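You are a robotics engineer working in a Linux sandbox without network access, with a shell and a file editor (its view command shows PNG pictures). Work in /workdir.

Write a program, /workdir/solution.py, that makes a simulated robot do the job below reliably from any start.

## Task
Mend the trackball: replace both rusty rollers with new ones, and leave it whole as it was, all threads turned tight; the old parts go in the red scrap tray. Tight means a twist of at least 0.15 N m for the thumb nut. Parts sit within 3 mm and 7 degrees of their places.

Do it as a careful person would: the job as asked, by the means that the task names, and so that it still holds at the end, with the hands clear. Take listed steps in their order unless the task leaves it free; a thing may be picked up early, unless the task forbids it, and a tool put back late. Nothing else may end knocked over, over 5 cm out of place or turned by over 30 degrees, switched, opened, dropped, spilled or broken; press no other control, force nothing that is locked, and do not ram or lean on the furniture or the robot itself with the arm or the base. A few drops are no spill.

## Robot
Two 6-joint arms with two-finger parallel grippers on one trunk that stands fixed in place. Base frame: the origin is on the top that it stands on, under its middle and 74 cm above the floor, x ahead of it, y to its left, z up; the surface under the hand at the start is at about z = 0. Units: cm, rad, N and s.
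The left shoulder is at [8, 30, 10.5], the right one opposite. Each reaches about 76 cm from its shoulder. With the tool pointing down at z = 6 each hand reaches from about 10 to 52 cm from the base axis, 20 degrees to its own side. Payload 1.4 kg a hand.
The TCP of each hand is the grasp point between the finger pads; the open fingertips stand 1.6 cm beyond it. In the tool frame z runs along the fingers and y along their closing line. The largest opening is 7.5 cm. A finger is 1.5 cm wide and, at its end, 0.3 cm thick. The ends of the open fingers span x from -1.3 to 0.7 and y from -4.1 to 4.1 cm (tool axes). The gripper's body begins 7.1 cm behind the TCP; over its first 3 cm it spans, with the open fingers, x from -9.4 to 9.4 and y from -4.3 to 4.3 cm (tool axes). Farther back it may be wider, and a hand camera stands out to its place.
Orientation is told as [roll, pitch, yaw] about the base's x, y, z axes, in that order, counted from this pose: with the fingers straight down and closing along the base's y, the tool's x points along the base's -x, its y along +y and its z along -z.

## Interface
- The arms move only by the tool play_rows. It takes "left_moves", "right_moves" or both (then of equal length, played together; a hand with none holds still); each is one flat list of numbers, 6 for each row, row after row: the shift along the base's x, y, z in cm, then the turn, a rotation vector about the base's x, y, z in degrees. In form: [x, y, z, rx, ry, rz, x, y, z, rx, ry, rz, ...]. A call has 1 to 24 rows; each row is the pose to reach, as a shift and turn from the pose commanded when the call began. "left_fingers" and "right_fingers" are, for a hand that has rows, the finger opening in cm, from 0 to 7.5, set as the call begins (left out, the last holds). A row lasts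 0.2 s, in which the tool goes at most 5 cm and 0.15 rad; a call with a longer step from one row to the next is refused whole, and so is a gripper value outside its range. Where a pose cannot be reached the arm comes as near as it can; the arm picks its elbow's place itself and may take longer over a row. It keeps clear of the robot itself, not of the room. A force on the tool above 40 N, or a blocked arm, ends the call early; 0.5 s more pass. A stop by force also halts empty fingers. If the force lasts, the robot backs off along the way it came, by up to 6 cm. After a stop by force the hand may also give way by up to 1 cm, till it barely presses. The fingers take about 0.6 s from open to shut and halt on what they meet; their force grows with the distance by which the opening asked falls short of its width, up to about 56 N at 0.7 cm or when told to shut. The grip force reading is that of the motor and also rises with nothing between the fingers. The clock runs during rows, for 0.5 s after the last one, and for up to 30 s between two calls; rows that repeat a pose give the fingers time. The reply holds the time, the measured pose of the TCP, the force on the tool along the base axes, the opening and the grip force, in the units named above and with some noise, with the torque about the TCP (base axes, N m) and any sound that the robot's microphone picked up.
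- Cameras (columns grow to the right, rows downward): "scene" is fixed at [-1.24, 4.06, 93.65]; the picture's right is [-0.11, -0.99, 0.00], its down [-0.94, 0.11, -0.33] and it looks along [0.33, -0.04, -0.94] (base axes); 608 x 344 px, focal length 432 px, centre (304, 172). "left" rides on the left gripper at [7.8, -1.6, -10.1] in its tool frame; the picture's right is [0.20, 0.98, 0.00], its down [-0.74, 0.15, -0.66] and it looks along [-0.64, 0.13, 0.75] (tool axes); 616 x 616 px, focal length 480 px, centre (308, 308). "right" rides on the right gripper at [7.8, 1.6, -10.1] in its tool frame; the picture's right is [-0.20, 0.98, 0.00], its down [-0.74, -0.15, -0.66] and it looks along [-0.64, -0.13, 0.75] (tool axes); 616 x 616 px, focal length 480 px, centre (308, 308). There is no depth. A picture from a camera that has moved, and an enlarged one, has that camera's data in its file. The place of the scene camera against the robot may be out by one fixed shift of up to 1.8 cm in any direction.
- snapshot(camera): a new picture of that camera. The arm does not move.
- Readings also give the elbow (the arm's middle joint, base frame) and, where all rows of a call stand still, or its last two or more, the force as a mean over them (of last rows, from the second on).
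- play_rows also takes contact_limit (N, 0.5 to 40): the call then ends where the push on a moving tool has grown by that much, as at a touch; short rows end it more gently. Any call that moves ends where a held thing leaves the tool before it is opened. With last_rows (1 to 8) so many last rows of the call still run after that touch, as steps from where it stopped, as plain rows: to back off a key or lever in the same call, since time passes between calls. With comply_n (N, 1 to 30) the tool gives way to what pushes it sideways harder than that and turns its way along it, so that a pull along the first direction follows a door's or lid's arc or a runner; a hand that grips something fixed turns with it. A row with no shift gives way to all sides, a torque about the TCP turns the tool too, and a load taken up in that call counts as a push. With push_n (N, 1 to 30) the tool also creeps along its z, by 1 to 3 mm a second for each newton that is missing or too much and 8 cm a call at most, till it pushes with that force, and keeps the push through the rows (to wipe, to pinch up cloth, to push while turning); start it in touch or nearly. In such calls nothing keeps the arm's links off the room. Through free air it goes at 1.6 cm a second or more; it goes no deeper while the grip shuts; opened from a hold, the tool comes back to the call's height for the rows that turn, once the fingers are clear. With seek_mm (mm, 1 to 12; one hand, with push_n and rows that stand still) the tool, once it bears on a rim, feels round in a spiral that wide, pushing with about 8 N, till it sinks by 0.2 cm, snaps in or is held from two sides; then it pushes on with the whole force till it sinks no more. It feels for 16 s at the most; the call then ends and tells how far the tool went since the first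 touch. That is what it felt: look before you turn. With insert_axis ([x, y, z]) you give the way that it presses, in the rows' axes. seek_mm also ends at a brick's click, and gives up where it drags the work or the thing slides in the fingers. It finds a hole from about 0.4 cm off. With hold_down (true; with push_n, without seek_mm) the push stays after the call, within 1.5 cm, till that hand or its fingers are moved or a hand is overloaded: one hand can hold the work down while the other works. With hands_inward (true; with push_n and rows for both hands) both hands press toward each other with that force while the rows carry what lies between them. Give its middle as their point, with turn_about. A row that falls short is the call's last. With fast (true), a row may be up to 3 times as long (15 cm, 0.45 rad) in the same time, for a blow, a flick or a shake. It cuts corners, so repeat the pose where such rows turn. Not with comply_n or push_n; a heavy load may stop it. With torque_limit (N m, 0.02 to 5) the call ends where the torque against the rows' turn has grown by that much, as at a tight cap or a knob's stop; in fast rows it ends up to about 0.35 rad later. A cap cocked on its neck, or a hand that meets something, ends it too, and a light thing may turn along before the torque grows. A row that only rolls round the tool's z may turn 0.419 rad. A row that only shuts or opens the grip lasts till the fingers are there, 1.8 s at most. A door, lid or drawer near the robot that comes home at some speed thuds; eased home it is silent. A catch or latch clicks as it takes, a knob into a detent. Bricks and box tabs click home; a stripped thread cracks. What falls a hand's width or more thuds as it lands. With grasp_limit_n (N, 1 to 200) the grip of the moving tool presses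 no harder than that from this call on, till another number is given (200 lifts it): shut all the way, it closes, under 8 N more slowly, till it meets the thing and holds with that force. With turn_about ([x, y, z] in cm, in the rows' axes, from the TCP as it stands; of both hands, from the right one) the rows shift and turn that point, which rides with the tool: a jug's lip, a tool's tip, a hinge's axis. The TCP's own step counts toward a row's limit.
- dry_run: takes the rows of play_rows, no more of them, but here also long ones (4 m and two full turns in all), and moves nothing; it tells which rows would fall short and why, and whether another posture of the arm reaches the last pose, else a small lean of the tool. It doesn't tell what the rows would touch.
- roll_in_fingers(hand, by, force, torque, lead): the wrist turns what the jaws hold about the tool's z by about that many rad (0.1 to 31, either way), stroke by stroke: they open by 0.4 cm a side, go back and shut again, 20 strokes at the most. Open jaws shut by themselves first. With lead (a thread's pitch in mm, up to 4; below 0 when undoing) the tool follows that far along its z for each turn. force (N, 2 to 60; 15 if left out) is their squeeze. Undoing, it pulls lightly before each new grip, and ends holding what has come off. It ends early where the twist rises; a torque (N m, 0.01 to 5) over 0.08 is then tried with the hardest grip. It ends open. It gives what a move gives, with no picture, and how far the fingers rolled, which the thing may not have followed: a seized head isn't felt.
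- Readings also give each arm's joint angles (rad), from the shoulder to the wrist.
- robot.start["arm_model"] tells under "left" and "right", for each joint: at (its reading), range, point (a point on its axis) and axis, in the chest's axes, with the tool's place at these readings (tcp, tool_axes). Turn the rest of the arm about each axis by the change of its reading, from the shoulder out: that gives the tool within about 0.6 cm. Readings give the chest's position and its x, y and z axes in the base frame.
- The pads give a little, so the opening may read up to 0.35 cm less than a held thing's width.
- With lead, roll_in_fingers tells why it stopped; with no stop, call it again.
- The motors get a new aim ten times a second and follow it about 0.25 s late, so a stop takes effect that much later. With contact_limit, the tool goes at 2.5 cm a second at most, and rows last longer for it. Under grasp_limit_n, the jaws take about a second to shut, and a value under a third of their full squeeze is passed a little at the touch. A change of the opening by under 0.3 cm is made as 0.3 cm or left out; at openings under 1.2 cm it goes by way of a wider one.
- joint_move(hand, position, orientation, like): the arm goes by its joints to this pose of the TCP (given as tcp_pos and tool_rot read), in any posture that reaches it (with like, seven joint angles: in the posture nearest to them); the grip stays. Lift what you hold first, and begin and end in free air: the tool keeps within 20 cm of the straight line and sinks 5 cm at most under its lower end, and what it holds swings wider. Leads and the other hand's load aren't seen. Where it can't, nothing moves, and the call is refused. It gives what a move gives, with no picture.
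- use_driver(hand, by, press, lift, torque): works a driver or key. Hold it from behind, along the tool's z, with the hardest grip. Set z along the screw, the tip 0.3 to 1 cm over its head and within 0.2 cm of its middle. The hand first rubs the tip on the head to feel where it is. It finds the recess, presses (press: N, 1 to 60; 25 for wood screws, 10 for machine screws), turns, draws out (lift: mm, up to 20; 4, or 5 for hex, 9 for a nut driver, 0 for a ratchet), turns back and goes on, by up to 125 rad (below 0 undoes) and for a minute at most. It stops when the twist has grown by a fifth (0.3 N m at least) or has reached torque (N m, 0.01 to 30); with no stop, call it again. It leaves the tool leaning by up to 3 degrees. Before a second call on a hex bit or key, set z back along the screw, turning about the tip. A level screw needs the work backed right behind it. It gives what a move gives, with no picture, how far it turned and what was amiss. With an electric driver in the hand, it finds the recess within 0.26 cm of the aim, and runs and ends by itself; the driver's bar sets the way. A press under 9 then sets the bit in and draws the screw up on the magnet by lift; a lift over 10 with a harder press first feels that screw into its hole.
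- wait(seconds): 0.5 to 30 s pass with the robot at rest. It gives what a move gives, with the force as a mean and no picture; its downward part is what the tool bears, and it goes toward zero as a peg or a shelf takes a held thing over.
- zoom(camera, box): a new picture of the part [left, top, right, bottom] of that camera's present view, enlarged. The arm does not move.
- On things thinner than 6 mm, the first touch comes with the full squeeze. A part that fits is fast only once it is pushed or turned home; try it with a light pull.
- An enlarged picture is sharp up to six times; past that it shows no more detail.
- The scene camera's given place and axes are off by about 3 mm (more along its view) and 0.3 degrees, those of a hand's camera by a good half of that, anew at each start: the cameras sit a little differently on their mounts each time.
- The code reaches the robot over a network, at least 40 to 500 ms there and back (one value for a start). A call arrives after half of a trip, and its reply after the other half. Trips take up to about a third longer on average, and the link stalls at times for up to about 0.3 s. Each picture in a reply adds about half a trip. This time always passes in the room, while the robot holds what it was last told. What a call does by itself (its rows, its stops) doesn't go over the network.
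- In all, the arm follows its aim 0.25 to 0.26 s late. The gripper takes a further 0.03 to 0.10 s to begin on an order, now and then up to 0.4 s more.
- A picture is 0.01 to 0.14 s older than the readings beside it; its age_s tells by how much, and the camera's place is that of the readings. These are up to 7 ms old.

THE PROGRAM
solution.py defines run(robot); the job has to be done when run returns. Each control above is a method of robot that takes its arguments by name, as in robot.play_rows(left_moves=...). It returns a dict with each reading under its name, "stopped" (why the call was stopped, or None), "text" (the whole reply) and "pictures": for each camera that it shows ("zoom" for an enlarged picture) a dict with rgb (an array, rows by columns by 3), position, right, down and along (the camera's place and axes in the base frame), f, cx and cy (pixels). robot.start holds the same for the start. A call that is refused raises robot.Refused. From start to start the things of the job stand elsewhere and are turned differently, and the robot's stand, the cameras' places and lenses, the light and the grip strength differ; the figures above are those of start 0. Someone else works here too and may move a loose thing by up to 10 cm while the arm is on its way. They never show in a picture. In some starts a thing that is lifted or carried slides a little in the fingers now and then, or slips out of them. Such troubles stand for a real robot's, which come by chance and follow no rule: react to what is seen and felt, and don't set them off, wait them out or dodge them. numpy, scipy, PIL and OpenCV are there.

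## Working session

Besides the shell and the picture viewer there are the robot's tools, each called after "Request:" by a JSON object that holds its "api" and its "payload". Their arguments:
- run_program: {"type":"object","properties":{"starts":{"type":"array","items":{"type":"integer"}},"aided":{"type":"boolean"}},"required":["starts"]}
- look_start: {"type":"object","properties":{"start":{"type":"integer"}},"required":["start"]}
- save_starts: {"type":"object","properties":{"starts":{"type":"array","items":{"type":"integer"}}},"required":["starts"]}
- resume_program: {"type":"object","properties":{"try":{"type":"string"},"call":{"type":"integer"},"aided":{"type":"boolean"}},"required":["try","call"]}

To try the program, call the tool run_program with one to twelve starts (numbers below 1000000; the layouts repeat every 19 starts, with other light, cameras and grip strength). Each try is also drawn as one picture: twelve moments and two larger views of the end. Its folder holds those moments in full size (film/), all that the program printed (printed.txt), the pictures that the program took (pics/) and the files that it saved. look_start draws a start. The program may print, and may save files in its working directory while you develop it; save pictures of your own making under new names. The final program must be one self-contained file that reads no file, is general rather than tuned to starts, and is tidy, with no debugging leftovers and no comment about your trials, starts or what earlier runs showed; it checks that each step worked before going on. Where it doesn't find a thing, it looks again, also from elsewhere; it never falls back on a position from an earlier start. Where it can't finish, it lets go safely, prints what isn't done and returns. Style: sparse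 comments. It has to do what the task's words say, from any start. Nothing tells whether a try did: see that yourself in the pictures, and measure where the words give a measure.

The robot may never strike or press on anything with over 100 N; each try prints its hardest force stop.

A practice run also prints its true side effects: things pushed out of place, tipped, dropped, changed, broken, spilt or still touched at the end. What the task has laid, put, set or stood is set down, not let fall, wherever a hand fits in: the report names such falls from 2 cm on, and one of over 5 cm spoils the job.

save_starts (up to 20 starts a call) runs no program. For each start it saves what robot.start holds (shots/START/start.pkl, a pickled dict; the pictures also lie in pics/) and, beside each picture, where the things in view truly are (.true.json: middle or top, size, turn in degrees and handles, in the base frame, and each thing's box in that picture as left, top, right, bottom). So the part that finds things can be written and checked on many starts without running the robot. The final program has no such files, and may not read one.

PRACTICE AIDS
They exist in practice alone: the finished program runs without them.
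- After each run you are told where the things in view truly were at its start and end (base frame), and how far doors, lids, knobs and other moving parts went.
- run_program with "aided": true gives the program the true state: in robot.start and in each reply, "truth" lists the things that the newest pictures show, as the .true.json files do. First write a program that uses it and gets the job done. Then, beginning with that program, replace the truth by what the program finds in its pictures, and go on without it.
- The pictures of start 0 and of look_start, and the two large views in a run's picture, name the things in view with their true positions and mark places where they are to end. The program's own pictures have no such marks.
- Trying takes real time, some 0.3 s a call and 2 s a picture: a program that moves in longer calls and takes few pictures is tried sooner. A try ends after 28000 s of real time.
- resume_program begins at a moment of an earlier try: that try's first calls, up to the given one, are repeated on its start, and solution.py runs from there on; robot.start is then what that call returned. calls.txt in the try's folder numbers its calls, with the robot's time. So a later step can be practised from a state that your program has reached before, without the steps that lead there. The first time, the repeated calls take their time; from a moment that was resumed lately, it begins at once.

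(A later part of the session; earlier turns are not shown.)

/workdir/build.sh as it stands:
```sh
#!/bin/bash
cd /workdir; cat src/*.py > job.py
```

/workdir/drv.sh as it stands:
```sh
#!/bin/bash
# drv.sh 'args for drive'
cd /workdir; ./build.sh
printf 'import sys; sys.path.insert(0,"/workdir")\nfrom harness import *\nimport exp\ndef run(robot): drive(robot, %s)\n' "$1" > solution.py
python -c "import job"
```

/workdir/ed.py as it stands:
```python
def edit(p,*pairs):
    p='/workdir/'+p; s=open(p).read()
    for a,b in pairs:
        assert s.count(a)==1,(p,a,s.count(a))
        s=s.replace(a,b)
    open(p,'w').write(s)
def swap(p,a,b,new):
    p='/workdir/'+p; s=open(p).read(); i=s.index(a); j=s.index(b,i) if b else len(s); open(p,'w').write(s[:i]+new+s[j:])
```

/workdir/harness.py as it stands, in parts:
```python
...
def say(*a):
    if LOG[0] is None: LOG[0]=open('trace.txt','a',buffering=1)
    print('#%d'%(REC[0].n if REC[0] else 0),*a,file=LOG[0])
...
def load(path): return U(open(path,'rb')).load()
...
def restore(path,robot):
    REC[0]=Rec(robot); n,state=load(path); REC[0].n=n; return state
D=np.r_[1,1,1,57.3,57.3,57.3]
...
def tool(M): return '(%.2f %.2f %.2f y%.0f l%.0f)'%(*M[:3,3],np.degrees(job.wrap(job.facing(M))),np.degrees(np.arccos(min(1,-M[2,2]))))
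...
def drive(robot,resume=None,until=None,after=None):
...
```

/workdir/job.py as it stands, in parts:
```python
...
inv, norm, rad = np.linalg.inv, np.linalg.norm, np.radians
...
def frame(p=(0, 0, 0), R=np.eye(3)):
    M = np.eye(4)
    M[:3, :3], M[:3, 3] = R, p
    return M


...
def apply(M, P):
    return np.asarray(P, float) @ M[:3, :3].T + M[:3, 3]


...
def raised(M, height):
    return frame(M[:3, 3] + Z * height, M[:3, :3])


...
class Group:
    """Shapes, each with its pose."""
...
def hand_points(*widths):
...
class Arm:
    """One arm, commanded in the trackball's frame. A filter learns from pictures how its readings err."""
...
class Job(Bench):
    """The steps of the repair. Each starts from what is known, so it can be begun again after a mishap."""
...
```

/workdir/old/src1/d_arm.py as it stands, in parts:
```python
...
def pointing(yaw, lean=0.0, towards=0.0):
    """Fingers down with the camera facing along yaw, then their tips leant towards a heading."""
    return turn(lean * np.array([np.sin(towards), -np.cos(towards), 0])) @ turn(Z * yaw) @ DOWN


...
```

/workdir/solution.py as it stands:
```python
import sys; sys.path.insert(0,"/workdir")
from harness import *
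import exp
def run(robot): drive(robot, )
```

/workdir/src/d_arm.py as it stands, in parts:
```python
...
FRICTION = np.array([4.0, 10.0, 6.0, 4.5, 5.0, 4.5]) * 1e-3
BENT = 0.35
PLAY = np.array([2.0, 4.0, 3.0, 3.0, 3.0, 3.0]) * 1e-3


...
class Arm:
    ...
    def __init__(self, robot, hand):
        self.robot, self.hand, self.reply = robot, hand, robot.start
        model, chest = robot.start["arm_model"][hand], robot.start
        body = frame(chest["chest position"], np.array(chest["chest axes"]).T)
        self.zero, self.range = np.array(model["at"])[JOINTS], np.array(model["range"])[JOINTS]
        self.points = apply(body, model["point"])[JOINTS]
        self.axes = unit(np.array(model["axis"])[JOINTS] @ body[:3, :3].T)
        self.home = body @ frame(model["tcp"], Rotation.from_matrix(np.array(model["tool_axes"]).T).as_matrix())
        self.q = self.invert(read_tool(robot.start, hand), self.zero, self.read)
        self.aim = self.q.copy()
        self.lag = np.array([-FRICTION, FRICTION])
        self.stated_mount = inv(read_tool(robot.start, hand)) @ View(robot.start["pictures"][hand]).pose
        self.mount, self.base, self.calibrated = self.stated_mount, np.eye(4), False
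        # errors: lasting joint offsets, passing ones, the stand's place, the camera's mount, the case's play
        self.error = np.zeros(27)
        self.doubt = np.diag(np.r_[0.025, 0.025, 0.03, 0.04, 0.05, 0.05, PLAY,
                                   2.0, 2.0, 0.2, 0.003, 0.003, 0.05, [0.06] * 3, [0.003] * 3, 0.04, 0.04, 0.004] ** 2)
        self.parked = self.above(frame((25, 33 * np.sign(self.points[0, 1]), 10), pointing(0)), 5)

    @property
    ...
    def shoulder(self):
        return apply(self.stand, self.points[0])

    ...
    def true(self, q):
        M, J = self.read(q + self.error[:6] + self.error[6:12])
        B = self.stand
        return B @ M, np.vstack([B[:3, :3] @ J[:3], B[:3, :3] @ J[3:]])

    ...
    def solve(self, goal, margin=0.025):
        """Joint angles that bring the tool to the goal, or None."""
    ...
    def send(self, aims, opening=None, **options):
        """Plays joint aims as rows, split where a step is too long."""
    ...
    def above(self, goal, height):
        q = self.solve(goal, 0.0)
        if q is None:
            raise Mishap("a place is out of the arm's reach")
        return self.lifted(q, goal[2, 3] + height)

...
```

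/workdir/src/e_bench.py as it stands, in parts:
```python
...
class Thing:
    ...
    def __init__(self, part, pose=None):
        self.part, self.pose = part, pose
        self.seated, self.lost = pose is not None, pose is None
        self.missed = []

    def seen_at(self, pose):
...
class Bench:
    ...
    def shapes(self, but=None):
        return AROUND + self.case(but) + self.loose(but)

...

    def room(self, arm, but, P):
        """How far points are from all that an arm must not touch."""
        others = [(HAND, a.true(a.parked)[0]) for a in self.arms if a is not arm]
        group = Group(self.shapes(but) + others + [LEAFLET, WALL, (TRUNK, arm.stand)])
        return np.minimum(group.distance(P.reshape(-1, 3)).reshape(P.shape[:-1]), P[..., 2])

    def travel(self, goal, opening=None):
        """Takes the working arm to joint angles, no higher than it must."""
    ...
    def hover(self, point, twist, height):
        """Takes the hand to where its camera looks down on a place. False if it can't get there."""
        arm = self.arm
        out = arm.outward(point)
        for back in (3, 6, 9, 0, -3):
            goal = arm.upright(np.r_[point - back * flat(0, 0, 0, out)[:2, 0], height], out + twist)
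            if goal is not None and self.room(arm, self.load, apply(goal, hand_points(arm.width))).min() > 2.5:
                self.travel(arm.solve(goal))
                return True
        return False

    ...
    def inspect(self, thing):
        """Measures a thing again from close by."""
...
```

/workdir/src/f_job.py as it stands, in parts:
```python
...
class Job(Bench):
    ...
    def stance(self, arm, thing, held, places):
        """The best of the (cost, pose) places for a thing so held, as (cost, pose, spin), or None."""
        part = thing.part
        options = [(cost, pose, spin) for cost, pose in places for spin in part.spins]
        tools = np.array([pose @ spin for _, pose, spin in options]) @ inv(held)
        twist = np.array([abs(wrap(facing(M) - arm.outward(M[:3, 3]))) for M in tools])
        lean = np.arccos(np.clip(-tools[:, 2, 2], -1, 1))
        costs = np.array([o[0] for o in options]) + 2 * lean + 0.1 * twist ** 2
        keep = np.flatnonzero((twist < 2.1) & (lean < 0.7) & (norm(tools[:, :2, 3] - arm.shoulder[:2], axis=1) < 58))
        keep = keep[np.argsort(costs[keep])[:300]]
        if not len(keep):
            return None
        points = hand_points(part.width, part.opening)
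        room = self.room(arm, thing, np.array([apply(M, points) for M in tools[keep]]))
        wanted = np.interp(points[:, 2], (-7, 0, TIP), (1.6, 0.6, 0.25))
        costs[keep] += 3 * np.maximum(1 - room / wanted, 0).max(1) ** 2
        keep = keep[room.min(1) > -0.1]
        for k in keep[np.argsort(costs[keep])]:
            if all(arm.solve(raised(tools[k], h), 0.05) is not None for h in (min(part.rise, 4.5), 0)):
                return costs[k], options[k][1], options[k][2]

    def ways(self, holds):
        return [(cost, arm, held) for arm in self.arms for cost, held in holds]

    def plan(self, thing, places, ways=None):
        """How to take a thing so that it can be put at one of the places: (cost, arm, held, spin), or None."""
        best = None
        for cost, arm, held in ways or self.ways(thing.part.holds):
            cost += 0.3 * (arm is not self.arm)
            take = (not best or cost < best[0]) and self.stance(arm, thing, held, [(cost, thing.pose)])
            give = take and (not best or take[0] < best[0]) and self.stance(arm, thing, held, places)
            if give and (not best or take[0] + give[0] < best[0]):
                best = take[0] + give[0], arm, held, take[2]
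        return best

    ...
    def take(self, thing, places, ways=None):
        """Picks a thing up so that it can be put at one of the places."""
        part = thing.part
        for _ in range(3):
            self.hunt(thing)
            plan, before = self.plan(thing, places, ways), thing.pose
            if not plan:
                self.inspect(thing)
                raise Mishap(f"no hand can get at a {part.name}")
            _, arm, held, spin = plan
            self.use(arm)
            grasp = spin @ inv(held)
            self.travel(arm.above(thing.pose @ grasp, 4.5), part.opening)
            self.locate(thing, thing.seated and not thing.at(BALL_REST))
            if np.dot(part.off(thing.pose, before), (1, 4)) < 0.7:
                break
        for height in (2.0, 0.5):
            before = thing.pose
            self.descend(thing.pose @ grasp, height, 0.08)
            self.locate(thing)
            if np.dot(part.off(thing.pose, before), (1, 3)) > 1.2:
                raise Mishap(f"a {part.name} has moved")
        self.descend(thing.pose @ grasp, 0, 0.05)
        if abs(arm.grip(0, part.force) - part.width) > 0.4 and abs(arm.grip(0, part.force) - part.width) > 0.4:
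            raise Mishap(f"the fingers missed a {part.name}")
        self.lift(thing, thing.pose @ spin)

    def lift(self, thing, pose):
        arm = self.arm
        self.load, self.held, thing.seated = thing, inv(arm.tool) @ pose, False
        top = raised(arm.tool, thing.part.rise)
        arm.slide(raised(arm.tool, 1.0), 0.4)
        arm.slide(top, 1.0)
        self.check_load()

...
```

```bash
cd /workdir; grep -B8 -A8 "MISHAP" runs/029_start58/trace.txt | cut -c1-260; echo; grep -B12 -A25 "MISHAP" runs/029_start57/trace.txt | cut -c1-220
```

```text
#294    settle z5.28 [-0.00 0.01 0.12] -> [-0.00 0.01 0.12 0.0 0.1 -0.2] n0 F[0.7, 0.2, 2.4] T[-0.08, 0.04, -0.02] w2.77 g0
#295   locate new roller 0.74/1.00 [-0.02 0.01 0.00 -0.1 0.2 0.0] (-9.24 -26.76 2.40 y33)  case - ar 0.67/236[0.08 0.03 0.05 0.1 -0.2 0.0]
#296    settle z3.77 [-0.01 0.08 0.05] -> [-0.01 0.08 0.05 0.2 -0.1 0.0] n0 F[0.2, 1.1, 1.7] T[-0.03, 0.05, 0.06] w2.77 g0
#297   locate new roller 0.74/1.00 [-0.02 0.00 0.01 -0.1 0.1 -0.1] (-9.25 -26.75 2.41 y33)  case - ar 0.66/204[0.02 0.02 0.03 0.1 -0.0 0.0]
#301    settle z3.27 [-0.01 0.06 0.00] -> [0.02 0.02 -0.03 -0.1 -0.2 0.1] n3 F[1.9, 1.3, 0.8] T[-0.06, 0.05, 0.01] w2.77 g0
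#302    grip (0, 30) (-9.55 -26.94 3.32 y33 l3) F[-3.9, -2.8, 0.2] T[0.03, -0.06, -0.05] w1.29 g21
#305   load new roller 0.81/0.58 [0.07 0.01 -0.02 -0.0 0.1 -0.0] (-9.22 -26.74 5.02 y34) w1.27 case - ar 0.66/246[0.04 0.07 0.04 0.2 -0.1 0.0]
#306 !! play_rows stopped in row 5 (right hand): the held thing left the tool; the commanded pose is now the measured one stopped in row 5 (right hand): the held thing left the tool; the commanded pose is now the measured one
#306 MISHAP Mishap: the arm was stopped on its way
#306 RECOVER {'keep': True}
#307   load new roller None [0.00 0.00 0.00 0.0 0.0 0.0] (-9.06 -26.62 9.07 y33) w0.00 case 0.71/240[0.00 0.09 0.07 0.2 -0.2 0.1] ar 0.67/406[-0.04 0.00 -0.02 0.0 -0.1 -0.0]
#308    grip (1.2,) (-9.33 -26.80 9.96 y33 l4) F[-0.9, -1.9, -0.3] T[-0.01, -0.04, -0.01] w1.20 g0
#311   travel right (-12.67 -7.22 7.74 y168 l4) 7.6s
#312   locate new roller 0.68/1.00 [0.14 0.20 0.14 0.1 0.5 0.2] (-12.94 -7.06 2.43 y169)  case - ar 0.73/44[0.17 -0.05 -0.13 -0.3 -0.1 -0.2]
#319    settle z5.29 [0.00 -0.13 -0.22] -> [0.02 -0.01 -0.04 -0.1 -0.4 0.3] n6 F[-0.8, -0.7, -1.2] T[-0.02, -0.01, 0.05] w2.79 g0
#320   locate new roller 0.71/1.00 [0.07 -0.02 0.18 0.1 0.4 -0.2] (-12.93 -7.06 2.41 y169)  case - ar -
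#324    settle z3.77 [0.03 -0.12 -0.07] -> [-0.03 0.04 -0.08 0.1 -0.2 0.3] n3 F[-0.3, -1.2, -0.1] T[0.08, 0.05, 0.01] w2.79 g0

#419   locate ball 0.87/1.00 [0.00 0.06 0.02 0.0 0.0 0.0] (0.00 0.00 4.92 y0) seated case 0.86/70[-0.01 -0.01 0.01 0.1 -0.0 0.0]
#419 CHECKPOINT 15 t=542
#419 STEP 15 putting the cover back
#420   travel left (0.17 21.00 9.79 y0 l0) 4.4s
#421   locate cover 0.66/0.65 [0.02 0.01 -0.01 0.1 -0.1 0.1] (0.02 16.12 -2.64 y0)  case - ar 0.70/180[0.09 -0.14 0.26 -0.1 -0.6 -0.3]
#422    settle z7.35 [0.06 0.04 0.09] -> [0.06 0.04 0.09 -0.1 -0.1 0.0] n0 F[1.9, 0.4, 1.9] T[0.0, 0.05, -0.08] w2.38 g0
#423   locate cover 0.71/0.51 [-0.01 -0.02 -0.03 0.2 -0.1 -0.1] (-0.00 16.10 -2.66 y0)  case - ar 0.72/135[0.04 0.06 0.03 0.0 -0.1 0.1]
#424    settle z5.84 [0.04 -0.01 0.07] -> [0.04 -0.01 0.07 -0.1 -0.2 -0.1] n0 F[-1.4, 0.5, 1.7] T[0.0, 0.1, -0.01] w2.38 g0
#425   locate cover 0.74/0.45 [0.01 -0.01 -0.02 0.0 -0.1 0.0] (0.00 16.07 -2.66 y0)  case - ar 0.77/85[0.04 0.04 0.05 0.0 -0.1 0.1]
#433    settle z5.33 [0.03 -0.04 0.07] -> [-0.01 0.00 0.04 -0.0 -0.2 0.0] n7 F[-2.9, 0.3, -0.9] T[0.03, -0.01, 0.0] w2.38 g0
#434    grip (0, 200) (0.16 20.84 5.32 y0 l0) F[-2.4, 0.0, -0.5] T[0.01, -0.02, 0.01] w0.94 g56
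#437   load cover 0.67/0.31 [0.00 0.03 0.00 0.7 -0.4 0.3] (0.10 16.10 2.32 y-0) w0.94 case - ar 0.71/120[0.08 -0.07 0.06 -0.1 -0.2 -0.0]
#437 MISHAP Mishap: a cover can't be put down as it is held
#437 RECOVER {'keep': True}
#438   load cover 0.68/0.30 [-0.01 0.01 0.00 -0.1 -0.1 -0.0] (0.06 16.13 2.36 y-0) w0.94 case - ar 0.71/123[-0.01 -0.01 0.01 -0.0 -0.0 0.0]
#440   travel left (1.26 27.77 10.11 y0 l2) 2.1s
#441   load cover 0.69/0.31 [0.05 0.01 0.02 -0.2 0.5 -0.0] (1.06 23.10 2.11 y-0) w0.94 case - ar 0.66/135[0.09 -0.07 0.06 -0.1 -0.2 0.0]
#443    grip (2.4,) (1.03 27.74 5.37 y0 l1) F[-2.4, 0.1, -2.3] T[0.02, -0.03, 0.04] w2.43 g0
#445   locate cover 0.68/0.57 [-0.05 0.15 -0.06 0.5 0.2 0.3] (0.94 23.14 -2.65 y0)  case - ar 0.65/208[0.11 -0.04 0.05 -0.0 -0.2 -0.0]
#446   travel left (0.95 27.89 9.93 y0 l3) 2.2s
#447   locate cover 0.67/0.64 [-0.01 -0.01 0.05 -0.0 -0.1 0.1] (0.93 23.12 -2.60 y0)  case - ar 0.67/236[-0.06 -0.02 0.11 -0.0 -0.1 -0.1]
#448    settle z7.40 [0.00 -0.05 0.11] -> [0.00 -0.05 0.11 -0.3 -0.4 0.2] n0 F[1.9, 0.2, 2.4] T[0.03, 0.09, -0.07] w2.43 g0
#449   locate cover 0.71/0.52 [0.02 0.03 -0.06 0.3 -0.1 0.0] (0.95 23.14 -2.66 y0)  case - ar 0.67/204[0.03 0.06 0.06 0.1 -0.1 0.0]
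#450    settle z5.86 [0.07 -0.01 0.06] -> [0.07 -0.01 0.06 -0.1 -0.3 0.0] n0 F[0.2, -0.3, 0.9] T[-0.01, 0.05, -0.02] w2.43 g0
#451   locate cover 0.73/0.46 [-0.01 -0.00 0.00 0.2 -0.1 0.0] (0.93 23.12 -2.65 y0)  case - ar 0.69/198[-0.00 0.08 0.06 0.1 -0.1 0.1]
#454    settle z5.37 [-0.01 -0.08 0.05] -> [0.03 -0.02 -0.01 -0.1 0.3 -0.2] n2 F[4.5, 0.3, 0.4] T[0.01, 0.05, 0.0] w2.43 g0
#455    grip (0, 200) (1.07 27.83 5.36 y1 l3) F[2.2, -0.5, -0.5] T[0.04, 0.04, 0.01] w0.94 g56
#458   load cover 0.70/0.31 [-0.01 0.03 0.02 0.5 0.1 0.1] (0.89 23.12 2.29 y0) w0.94 case - ar 0.69/132[0.05 -0.05 0.04 -0.1 -0.1 0.0]
#459   travel left (0.20 4.85 12.74 y1 l3) 4.3s
#460   load cover 0.70/0.31 [-0.00 0.01 0.01 -0.1 0.1 -0.1] (-0.01 0.33 4.61 y0) w0.94 case - ar 0.77/114[-0.05 0.04 -0.04 0.1 0.1 -0.0]
#470    settle z11.23 [-0.02 -0.16 0.28] -> [-0.00 -0.08 0.22 -0.1 -0.5 -0.0] n9 F[-3.0, 2.9, -2.6] T[0.01, -0.04, 0.02] w0.94 g56
#471   load cover 0.73/0.31 [-0.01 0.01 -0.00 -0.1 -0.0 -0.0] (-0.05 0.13 2.99 y0) w0.94 case - ar 0.75/112[-0.00 0.00 0.01 -0.0 -0.0 -0.0]
#480    settle z9.42 [-0.02 -0.12 0.12] -> [-0.01 -0.01 -0.06 0.2 -0.1 -0.1] n8 F[1.1, -1.4, -0.2] T[0.09, -0.06, -0.01] w0.94 g56
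#481   load cover 0.73/0.31 [0.00 0.01 0.00 -0.1 0.1 -0.1] (-0.01 0.05 1.44 y0) w0.94 case - ar 0.75/123[-0.00 0.04 -0.04 0.2 0.0 -0.1]
#492    settle z9.11 [-0.06 -0.00 0.22] -> [0.01 -0.10 0.05 0.1 -0.3 -0.1] n10 F[0.2, -0.2, 0.4] T[0.06, -0.08, 0.04] w0.94 g56
#493   load cover 0.77/0.31 [-0.03 -0.00 -0.02 -0.0 -0.2 -0.1] (-0.03 0.05 1.08 y0) w0.94 case - ar 0.75/122[0.01 -0.02 -0.02 0.0 -0.0 -0.1]
#496    settle z8.59 [-0.04 0.02 0.12] -> [-0.03 -0.00 0.07 -0.1 0.0 0.2] n2 F[-0.7, -0.8, -1.0] T[-0.02, -0.05, 0.01] w0.94 g56
#497   load cover 0.79/0.31 [-0.01 0.00 -0.00 -0.0 -0.0 -0.0] (0.02 0.09 0.50 y-0) w0.94 case - ar 0.77/121[-0.01 0.02 -0.01 0.1 0.0 -0.0]
```

```bash
cd /workdir; python - <<'E'
from ed import *
edit('src/e_bench.py',
("        self.missed = []\n","        self.missed, self.tried = [], []\n"))
edit('src/f_job.py',
("""        keep = np.flatnonzero((twist < 2.1) & (lean < 0.7) & (norm(tools[:, :2, 3] - arm.shoulder[:2], axis=1) < 58))
""","""        reach = norm(tools[:, :2, 3] - arm.shoulder[:2], axis=1)
        keep = np.flatnonzero((twist < 2.1) & (lean < 0.7) & (reach < 58) & self.apart(arm, tools[:, :3, 3]))
"""),
("""        for k in keep[np.argsort(costs[keep])]:
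            if all(arm.solve(raised(tools[k], h), 0.05) is not None for h in (min(part.rise, 4.5), 0)):
""","""        margin = 0.02 if thing is self.load else 0.05
        for k in keep[np.argsort(costs[keep])]:
            if all(arm.solve(raised(tools[k], h), margin) is not None for h in (min(part.rise, 4.5), 0)):
"""),
("""        best = None
        for cost, arm, held in ways or self.ways(thing.part.holds):
            cost += 0.3 * (arm is not self.arm)
""","""        best = None
        for cost, arm, held in ways or self.ways(thing.part.holds):
            failed = [hold is held for hand, hold in thing.tried if hand is arm]
            if len(failed) > 2:
                continue
            cost += 0.3 * (arm is not self.arm) + 0.5 * sum(failed)
"""),
("""            if not plan:
                self.inspect(thing)
""","""            if not plan:
                thing.tried.clear()
                self.inspect(thing)
"""),
("""                break
        for height in (2.0, 0.5):
""","""                break
        thing.tried.append((arm, held))
        for height in (2.0, 0.5):
"""),
("""        self.lift(thing, thing.pose @ spin)

""","""        self.lift(thing, thing.pose @ spin)
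        thing.tried.clear()

"""))
edit('src/e_bench.py',
("""    def room(self, arm, but, P):
        \"\"\"How far points are from all that an arm must not touch.\"\"\"
        others = [(HAND, a.true(a.parked)[0]) for a in self.arms if a is not arm]
        group = Group(self.shapes(but) + others + [LEAFLET, WALL, (TRUNK, arm.stand)])
""","""    def idle_hand(self, arm):
        other = self.arms[arm is self.arms[0]]
        return other.true(other.parked)[0]

    def apart(self, arm, P):
        \"\"\"Whether a hand at these points keeps well away from the other one.\"\"\"
        return norm(P[..., :2] - self.idle_hand(arm)[:2, 3], axis=-1) > 20

    def room(self, arm, but, P):
        \"\"\"How far points are from all that an arm must not touch.\"\"\"
        group = Group(self.shapes(but) + [(HAND, self.idle_hand(arm)), LEAFLET, WALL, (TRUNK, arm.stand)])
"""),
("""            if goal is not None and self.room(arm, self.load, apply(goal, hand_points(arm.width))).min() > 2.5:
                self.travel(arm.solve(goal))
""","""            if goal is None or not self.apart(arm, goal[:3, 3]):
                continue
            if self.room(arm, self.load, apply(goal, hand_points(arm.width))).min() > 2.5:
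                self.travel(arm.solve(goal))
"""))
E
./drv.sh ""; grep -h "would meet\|out of reach" runs/02[6-9]*/trace.txt | cut -c1-200 | sort | uniq | head -20; ls runs/029_start72
```

```text
#367 !! play_rows None right hand out of reach, approached as far as the arm can: row 2 (row 2: the arm would meet the other arm; short by 0.4 cm and 0.0 rad)
#372 !! play_rows None right hand out of reach, approached as far as the arm can: row 1 (row 1: the arm would meet the other arm; short by 0.9 cm and 0.017 rad)
#377 !! play_rows None right hand out of reach, approached as far as the arm can: row 1 (row 1: the arm would meet the other arm; short by 0.3 cm and 0.0 rad)
#382 !! play_rows None right hand out of reach, approached as far as the arm can: row 1 (row 1: the arm would meet the other arm; short by 1.6 cm and 0.035 rad)
#387 !! play_rows None right hand out of reach, approached as far as the arm can: row 1 (row 1: the arm would meet the other arm; short by 1.3 cm and 0.017 rad)
#392 !! play_rows None right hand out of reach, approached as far as the arm can: row 1 (row 1: the arm would meet the other arm; short by 0.8 cm and 0.017 rad)
#397 !! play_rows None right hand out of reach, approached as far as the arm can: row 1 (row 1: the arm would meet the other arm; short by 1.2 cm and 0.017 rad)
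#402 !! play_rows None right hand out of reach, approached as far as the arm can: row 2 (row 2: the arm would meet the other arm; short by 0.5 cm and 0.0 rad)
calls.txt
cp_00.pkl
cp_01.pkl
cp_02.pkl
cp_03.pkl
cp_04.pkl
cp_05.pkl
cp_06.pkl
cp_07.pkl
cp_08.pkl
cp_09.pkl
cp_10.pkl
cp_11.pkl
cp_12.pkl
cp_13.pkl
film
film.png
k0004_board.pkl
k0006_peer.pkl
k0008_peer.pkl
k0010_peer.pkl
k0017_spot001.pkl
k0017_spot002.pkl
k0017_spot003.pkl
k0017_spot004.pkl
k0017_spot005.pkl
k0017_spot006.pkl
k0017_spot007.pkl
k0017_spot008.pkl
k0017_spot009.pkl
k0019_peer.pkl
k0021_peer.pkl
k0023_peer.pkl
k0025_locate.pkl
k0028_locate.pkl
k0030_locate.pkl
k0032_gauge.pkl
k0036_gauge.pkl
k0042_gauge.pkl
k0046_gauge.pkl
k0050_gauge.pkl
k0056_gauge.pkl
k0061_gauge.pkl
k0067_gauge.pkl
k0071_gauge.pkl
k0082_gauge.pkl
k0093_gauge.pkl
k0106_load.pkl
k0109_load.pkl
k0113_locate.pkl
k0115_gauge.pkl
k0119_gauge.pkl
k0125_gauge.pkl
k0130_gauge.pkl
k0133_gauge.pkl
k0137_gauge.pkl
k0141_gauge.pkl
k0144_gauge.pkl
k0147_gauge.pkl
k0157_gauge.pkl
k0168_gauge.pkl
k0183_load.pkl
k0185_load.pkl
k0189_locate.pkl
k0191_locate.pkl
k0196_locate.pkl
k0198_locate.pkl
k0208_load.pkl
k0210_load.pkl
k0214_locate.pkl
k0216_locate.pkl
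k0221_locate.pkl
k0223_locate.pkl
k0234_load.pkl
k0236_load.pkl
k0247_load.pkl
k0251_locate.pkl
k0254_locate.pkl
k0257_locate.pkl
k0262_locate.pkl
k0275_load.pkl
k0278_locate.pkl
k0280_load.pkl
k0284_locate.pkl
k0286_locate.pkl
k0294_locate.pkl
k0297_locate.pkl
k0307_load.pkl
k0309_locate.pkl
k0311_load.pkl
k0315_locate.pkl
k0317_locate.pkl
k0323_locate.pkl
k0325_locate.pkl
k0332_load.pkl
k0335_load.pkl
k0343_load.pkl
k0351_load.pkl
k0360_load.pkl
k0364_locate.pkl
k0366_locate.pkl
k0371_locate.pkl
k0376_locate.pkl
k0381_locate.pkl
k0386_locate.pkl
k0391_locate.pkl
k0396_locate.pkl
k0401_locate.pkl
log.pkl
pics
printed.txt
solution.py
trace.txt
```

View /workdir/runs/029_start72/film.png

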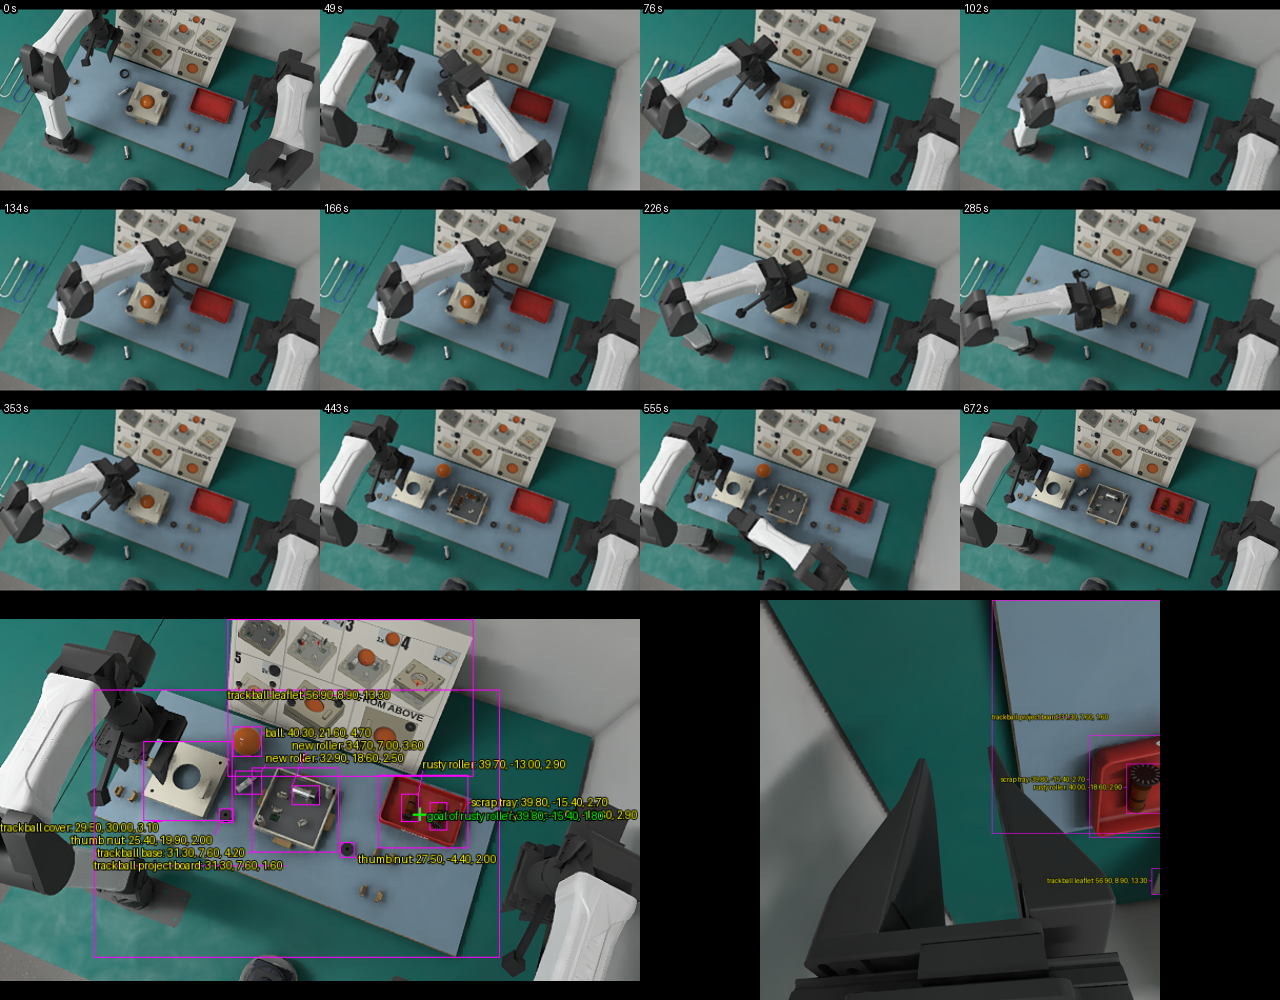

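```bash
cd /workdir; python - <<'E'
from ed import *
edit('src/d_arm.py',
("""        self.parked = self.above(frame((25, 33 * np.sign(self.points[0, 1]), 10), pointing(0)), 5)
""","""        self.parked = self.above(frame(PARKED[hand], pointing(0)), 5)
"""),
("""BENT = 0.35
""","""BENT = 0.35
PARKED = {"left": (25, 40, 10), "right": (25, -33, 10)}
"""))
edit('harness.py',
("REC[0].n=n; return state","REC[0].n=n; [t.__dict__.setdefault('tried',[]) for t in state[1].things]; return state"))
E
cat exp.py | head -30; grep -h CHECKPOINT runs/029_start60/trace.txt | tr '\n' ' '; echo;  grep -h CHECKPOINT runs/029_start64/trace.txt | tr '\n' ' '
```

```text
from harness import *
from job import *
def survey(j):
    say('FOUND',[(t.part.name,apply(inv(j.arm.stand),t.pose[:3,3])) for t in j.new+[j.tray]])
    for t in j.new+[j.tray]:
        j.attempt(lambda:(j.hunt(t),j.inspect(t)))
    print([np.round(apply(inv(j.arms[0].stand),t.pose[:3,3]),1).tolist() for t in j.new+[j.tray]])
#0 CHECKPOINT 00 t=0 #2 CHECKPOINT 01 t=4 #10 CHECKPOINT 02 t=19 #17 CHECKPOINT 03 t=22 #25 CHECKPOINT 04 t=48 #27 CHECKPOINT 05 t=52 #30 CHECKPOINT 06 t=60 #137 CHECKPOINT 07 t=190 #219 CHECKPOINT 08 t=304 #238 CHECKPOINT 09 t=330 #277 CHECKPOINT 10 t=366 #308 CHECKPOINT 11 t=406 #341 CHECKPOINT 12 t=444 #384 CHECKPOINT 13 t=489 #432 CHECKPOINT 14 t=543 #466 CHECKPOINT 15 t=576 #512 CHECKPOINT 16 t=620 #633 CHECKPOINT 17 t=791 #765 CHECKPOINT 18 t=985 #767 CHECKPOINT 19 t=990 #769 CHECKPOINT 20 t=992 
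#0 CHECKPOINT 00 t=0 #2 CHECKPOINT 01 t=4 #10 CHECKPOINT 02 t=19 #17 CHECKPOINT 03 t=23 #25 CHECKPOINT 04 t=49 #28 CHECKPOINT 05 t=56 #30 CHECKPOINT 06 t=59 #115 CHECKPOINT 07 t=176 #180 CHECKPOINT 08 t=276 #198 CHECKPOINT 09 t=300 #222 CHECKPOINT 10 t=326 #250 CHECKPOINT 11 t=362 #271 CHECKPOINT 12 t=393 #326 CHECKPOINT 13 t=446 #368 CHECKPOINT 14 t=493 #392 CHECKPOINT 15 t=518 #443 CHECKPOINT 16 t=567 #555 CHECKPOINT 17 t=735 #682 CHECKPOINT 18 t=915 #685 CHECKPOINT 19 t=921 #687 CHECKPOINT 20 t=924 
```

```bash
cd /workdir; cat >> exp.py <<'E'

def dropper(plans):
    """plans: part name -> fraction of the way at which it is let fall (once)."""
    orig=Arm.follow; trav=Job.travel; st={'on':None}
    def travel(j,*r):
        if j.load and j.load.part.name in plans and not st.get('done'):
            st['on']=plans[j.load.part.name]
        try: trav(j,*r)
        finally: st['on']=None
    def follow(a,path,learn=True,**o):
        if st['on'] is None: return orig(a,path,learn,**o)
        P=np.array([a.true(q)[0][:3,3] for q in path]); s=np.r_[0,np.cumsum(norm(np.diff(P[:,:2],axis=0),axis=1))]
        if s[-1]<5: return orig(a,path,learn,**o)
        k=int(np.searchsorted(s,st['on']*s[-1])); st['on']=None; st['done']=True
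        orig(a,path[:k],False); w=a.width
        say('DROP at',tool(a.tool))
        a.send([a.aim+(path[k]-path[k-1])*0.5*(i+1) for i in range(3)],w+0.7)
        a.send([a.aim]*4,0)
        return False
    Arm.follow=follow; Job.travel=travel
def droptest(robot,cases):
    def when(p):
        d,c=p.split('/'); return [float(l.split('t=')[1]) for l in open('/workdir/runs/%s/trace.txt'%d) if 'CHECKPOINT '+c[3:-4]+' ' in l][0]
    p=min(cases,key=lambda p:abs(when(p)-robot.start['time']))
    dropper(cases[p][0]); drive(robot,resume=p,until=cases[p][1])
E
./build.sh; cat > solution.py <<'E'
import sys; sys.path.insert(0,"/workdir")
from harness import *
import exp
def run(robot): exp.droptest(robot,{'029_start60/cp_09.pkl':({'ball':0.6},11),'029_start64/cp_08.pkl':({'cover':0.45},10),'029_start60/cp_16.pkl':({'thumb nut':0.7},17),'029_start64/cp_14.pkl':({'ball':0.6},15),'029_start60/cp_15.pkl':({'cover':0.6},16)})
E
python -c "import solution"
```

```text
(no output)
```

Request:
{"api": "resume_program", "payload": {"try": "029_start60", "call": 238}}

```text
start 60: the program ran to its end; ended at 445 s after 97 calls; force stops 0; side effects: none; picture: runs/030_start60/film.png
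truly, at the start (base frame, cm): new roller middle [23.8, 1.6, 2.4], turned 78.0 degrees; new roller middle [25.5, -26.7, 2.4], turned -58.0 degrees; ball middle [36.3, 2.6, 4.9], turned -90.0 degrees; trackball cover middle [36.3, 2.6, 5.7], turned -90.0 degrees; thumb nut middle [31.3, 7.6, 6.9], turned -90.0 degrees; thumb nut middle [41.3, -2.4, 6.9], turned -90.0 degrees; red scrap tray top [44.8, -20.4, 1.8], turned 90.0 degrees; scrap tray middle [44.8, -20.4, 2.7], turned -90.0 degrees; trackball base middle [36.3, 2.6, 4.2], turned -90.0 degrees; trackball project board middle [36.3, 2.6, 1.6], turned -90.0 degrees; trackball leaflet middle [62.4, 3.5, 13.3], turned -91.0 degrees
truly, at the end (base frame, cm): new roller middle [23.8, 1.6, 2.5], turned 78.0 degrees; new roller middle [25.4, -26.7, 2.5], turned -58.0 degrees; ball middle [45.3, 16.6, 4.7], turned 120.0 degrees; trackball cover middle [34.4, 24.7, 3.1], turned -90.0 degrees; thumb nut middle [28.6, 14.6, 2.0], turned -173.0 degrees; thumb nut middle [36.3, -9.4, 2.0], turned 79.0 degrees; rusty roller middle [44.8, -23.5, 2.9], turned -180.0 degrees; rusty roller middle [35.5, 6.0, 3.6], turned 180.0 degrees; red scrap tray top [44.8, -20.4, 1.8], turned 90.0 degrees; scrap tray middle [44.8, -20.4, 2.7], turned -90.0 degrees; trackball base middle [36.3, 2.6, 4.2], turned -90.0 degrees; trackball project board middle [36.3, 2.6, 1.6], turned -90.0 degrees; trackball leaflet middle [62.4, 3.5, 13.3], turned -91.0 degrees
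#262 Mishap: the arm was stopped on its way
end step 11 calls 335 sim 445 wall 135 cpu 13
```

Request:
{"api": "resume_program", "payload": {"try": "029_start64", "call": 180}}

```text
start 64: the program ran to its end; ended at 371 s after 92 calls; force stops 0; side effects: none; picture: runs/031_start64/film.png
truly, at the start (base frame, cm): new roller middle [18.7, 6.8, 2.4], turned 152.0 degrees; new roller middle [21.2, 14.5, 2.4], turned 106.0 degrees; ball middle [31.3, 7.6, 4.9], turned -90.0 degrees; trackball cover middle [31.3, 7.6, 5.7], turned -90.0 degrees; thumb nut middle [26.3, 12.6, 6.9], turned -90.0 degrees; thumb nut middle [36.3, 2.6, 6.9], turned -90.0 degrees; red scrap tray top [39.8, -15.4, 1.8], turned 90.0 degrees; scrap tray middle [39.8, -15.4, 2.7], turned -90.0 degrees; trackball base middle [31.3, 7.6, 4.2], turned -90.0 degrees; trackball project board middle [31.3, 7.6, 1.6], turned -90.0 degrees; trackball leaflet middle [57.2, 6.4, 13.3], turned -89.0 degrees; monitor plug middle [30.1, 55.3, 0.6], turned -90.0 degrees; monitor plug middle [30.1, 59.5, 0.6], turned -90.0 degrees; patch lead middle [20.5, 57.5, 0.3]; phono plug middle [29.8, 62.3, 0.6], turned -90.0 degrees; phono plug middle [29.8, 66.5, 0.6], turned -90.0 degrees
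truly, at the end (base frame, cm): new roller middle [18.7, 6.8, 2.4], turned 152.0 degrees; new roller middle [21.2, 14.5, 2.4], turned 106.0 degrees; ball middle [40.3, 21.6, 4.7], turned -62.0 degrees; trackball cover middle [39.5, 31.5, 3.1], turned -91.0 degrees; thumb nut middle [25.4, 19.8, 2.0], turned 174.0 degrees; thumb nut middle [27.3, -4.3, 2.0], turned 149.0 degrees; rusty roller middle [34.6, 6.9, 3.6], turned -90.0 degrees; rusty roller middle [30.6, 10.9, 3.6], turned 180.0 degrees; red scrap tray top [39.8, -15.4, 1.8], turned 90.0 degrees; trackball base middle [31.3, 7.6, 4.2], turned -90.0 degrees; trackball project board middle [31.3, 7.6, 1.6], turned -90.0 degrees; trackball leaflet middle [57.2, 6.4, 13.3], turned -89.0 degrees; scrap tray middle [39.8, -15.4, 2.7], turned -90.0 degrees; monitor plug middle [30.1, 55.3, 0.6], turned -90.0 degrees; monitor plug middle [30.1, 59.5, 0.6], turned -90.0 degrees; patch lead middle [20.5, 57.5, 0.3]
#198 Mishap: the arm was stopped on its way
end step 10 calls 272 sim 371 wall 106 cpu 13
```

Request:
{"api": "resume_program", "payload": {"try": "029_start60", "call": 512}}

```text
start 60: the program ran to its end; ended at 893 s after 213 calls; force stops 0; side effects: none; picture: runs/032_start60/film.png
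truly, at the start (base frame, cm): new roller middle [23.8, 1.6, 2.4], turned 78.0 degrees; new roller middle [25.5, -26.7, 2.4], turned -58.0 degrees; ball middle [36.3, 2.6, 4.9], turned -90.0 degrees; trackball cover middle [36.3, 2.6, 5.7], turned -90.0 degrees; thumb nut middle [31.3, 7.6, 6.9], turned -90.0 degrees; thumb nut middle [41.3, -2.4, 6.9], turned -90.0 degrees; red scrap tray top [44.8, -20.4, 1.8], turned 90.0 degrees; scrap tray middle [44.8, -20.4, 2.7], turned -90.0 degrees; trackball base middle [36.3, 2.6, 4.2], turned -90.0 degrees; trackball project board middle [36.3, 2.6, 1.6], turned -90.0 degrees; trackball leaflet middle [62.4, 3.5, 13.3], turned -91.0 degrees
truly, at the end (base frame, cm): ball middle [36.3, 2.6, 4.9], turned -91.0 degrees; trackball cover middle [36.2, 2.5, 5.7], turned -90.0 degrees; thumb nut middle [30.2, 14.8, 2.0], turned -35.0 degrees; thumb nut middle [36.3, -9.4, 2.0], turned 79.0 degrees; rusty roller middle [44.6, -23.2, 2.9], turned 178.0 degrees; rusty roller middle [44.9, -17.3, 2.9], turned -180.0 degrees; red scrap tray top [44.8, -20.4, 1.8], turned 90.0 degrees; scrap tray middle [44.8, -20.4, 2.7], turned -90.0 degrees; trackball base middle [36.3, 2.6, 4.2], turned -90.0 degrees; trackball project board middle [36.3, 2.6, 1.6], turned -90.0 degrees
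#528 Mishap: the arm was stopped on its way
#690 Mishap: a nut does not catch its thread
#692 Mishap: a place is out of the arm's reach
#704 Mishap: a thumb nut is not where it was
#715 Mishap: a thumb nut is not where it was
me(); o=f(j); P=job.View(j.robot.start['pictures']['scene']).pose
                              ~^^^
  File "/workdir/job.py", line 1144, in scene_views
    whole, views = View(self.robot.start["pictures"]["scene"]), []
                        ~~~~~~~~~~~~~~~~~~~~~~~~~~~~^^^^^^^^^
KeyError: 'scene'

end step 16 calls 725 sim 893 wall 342 cpu 34
```

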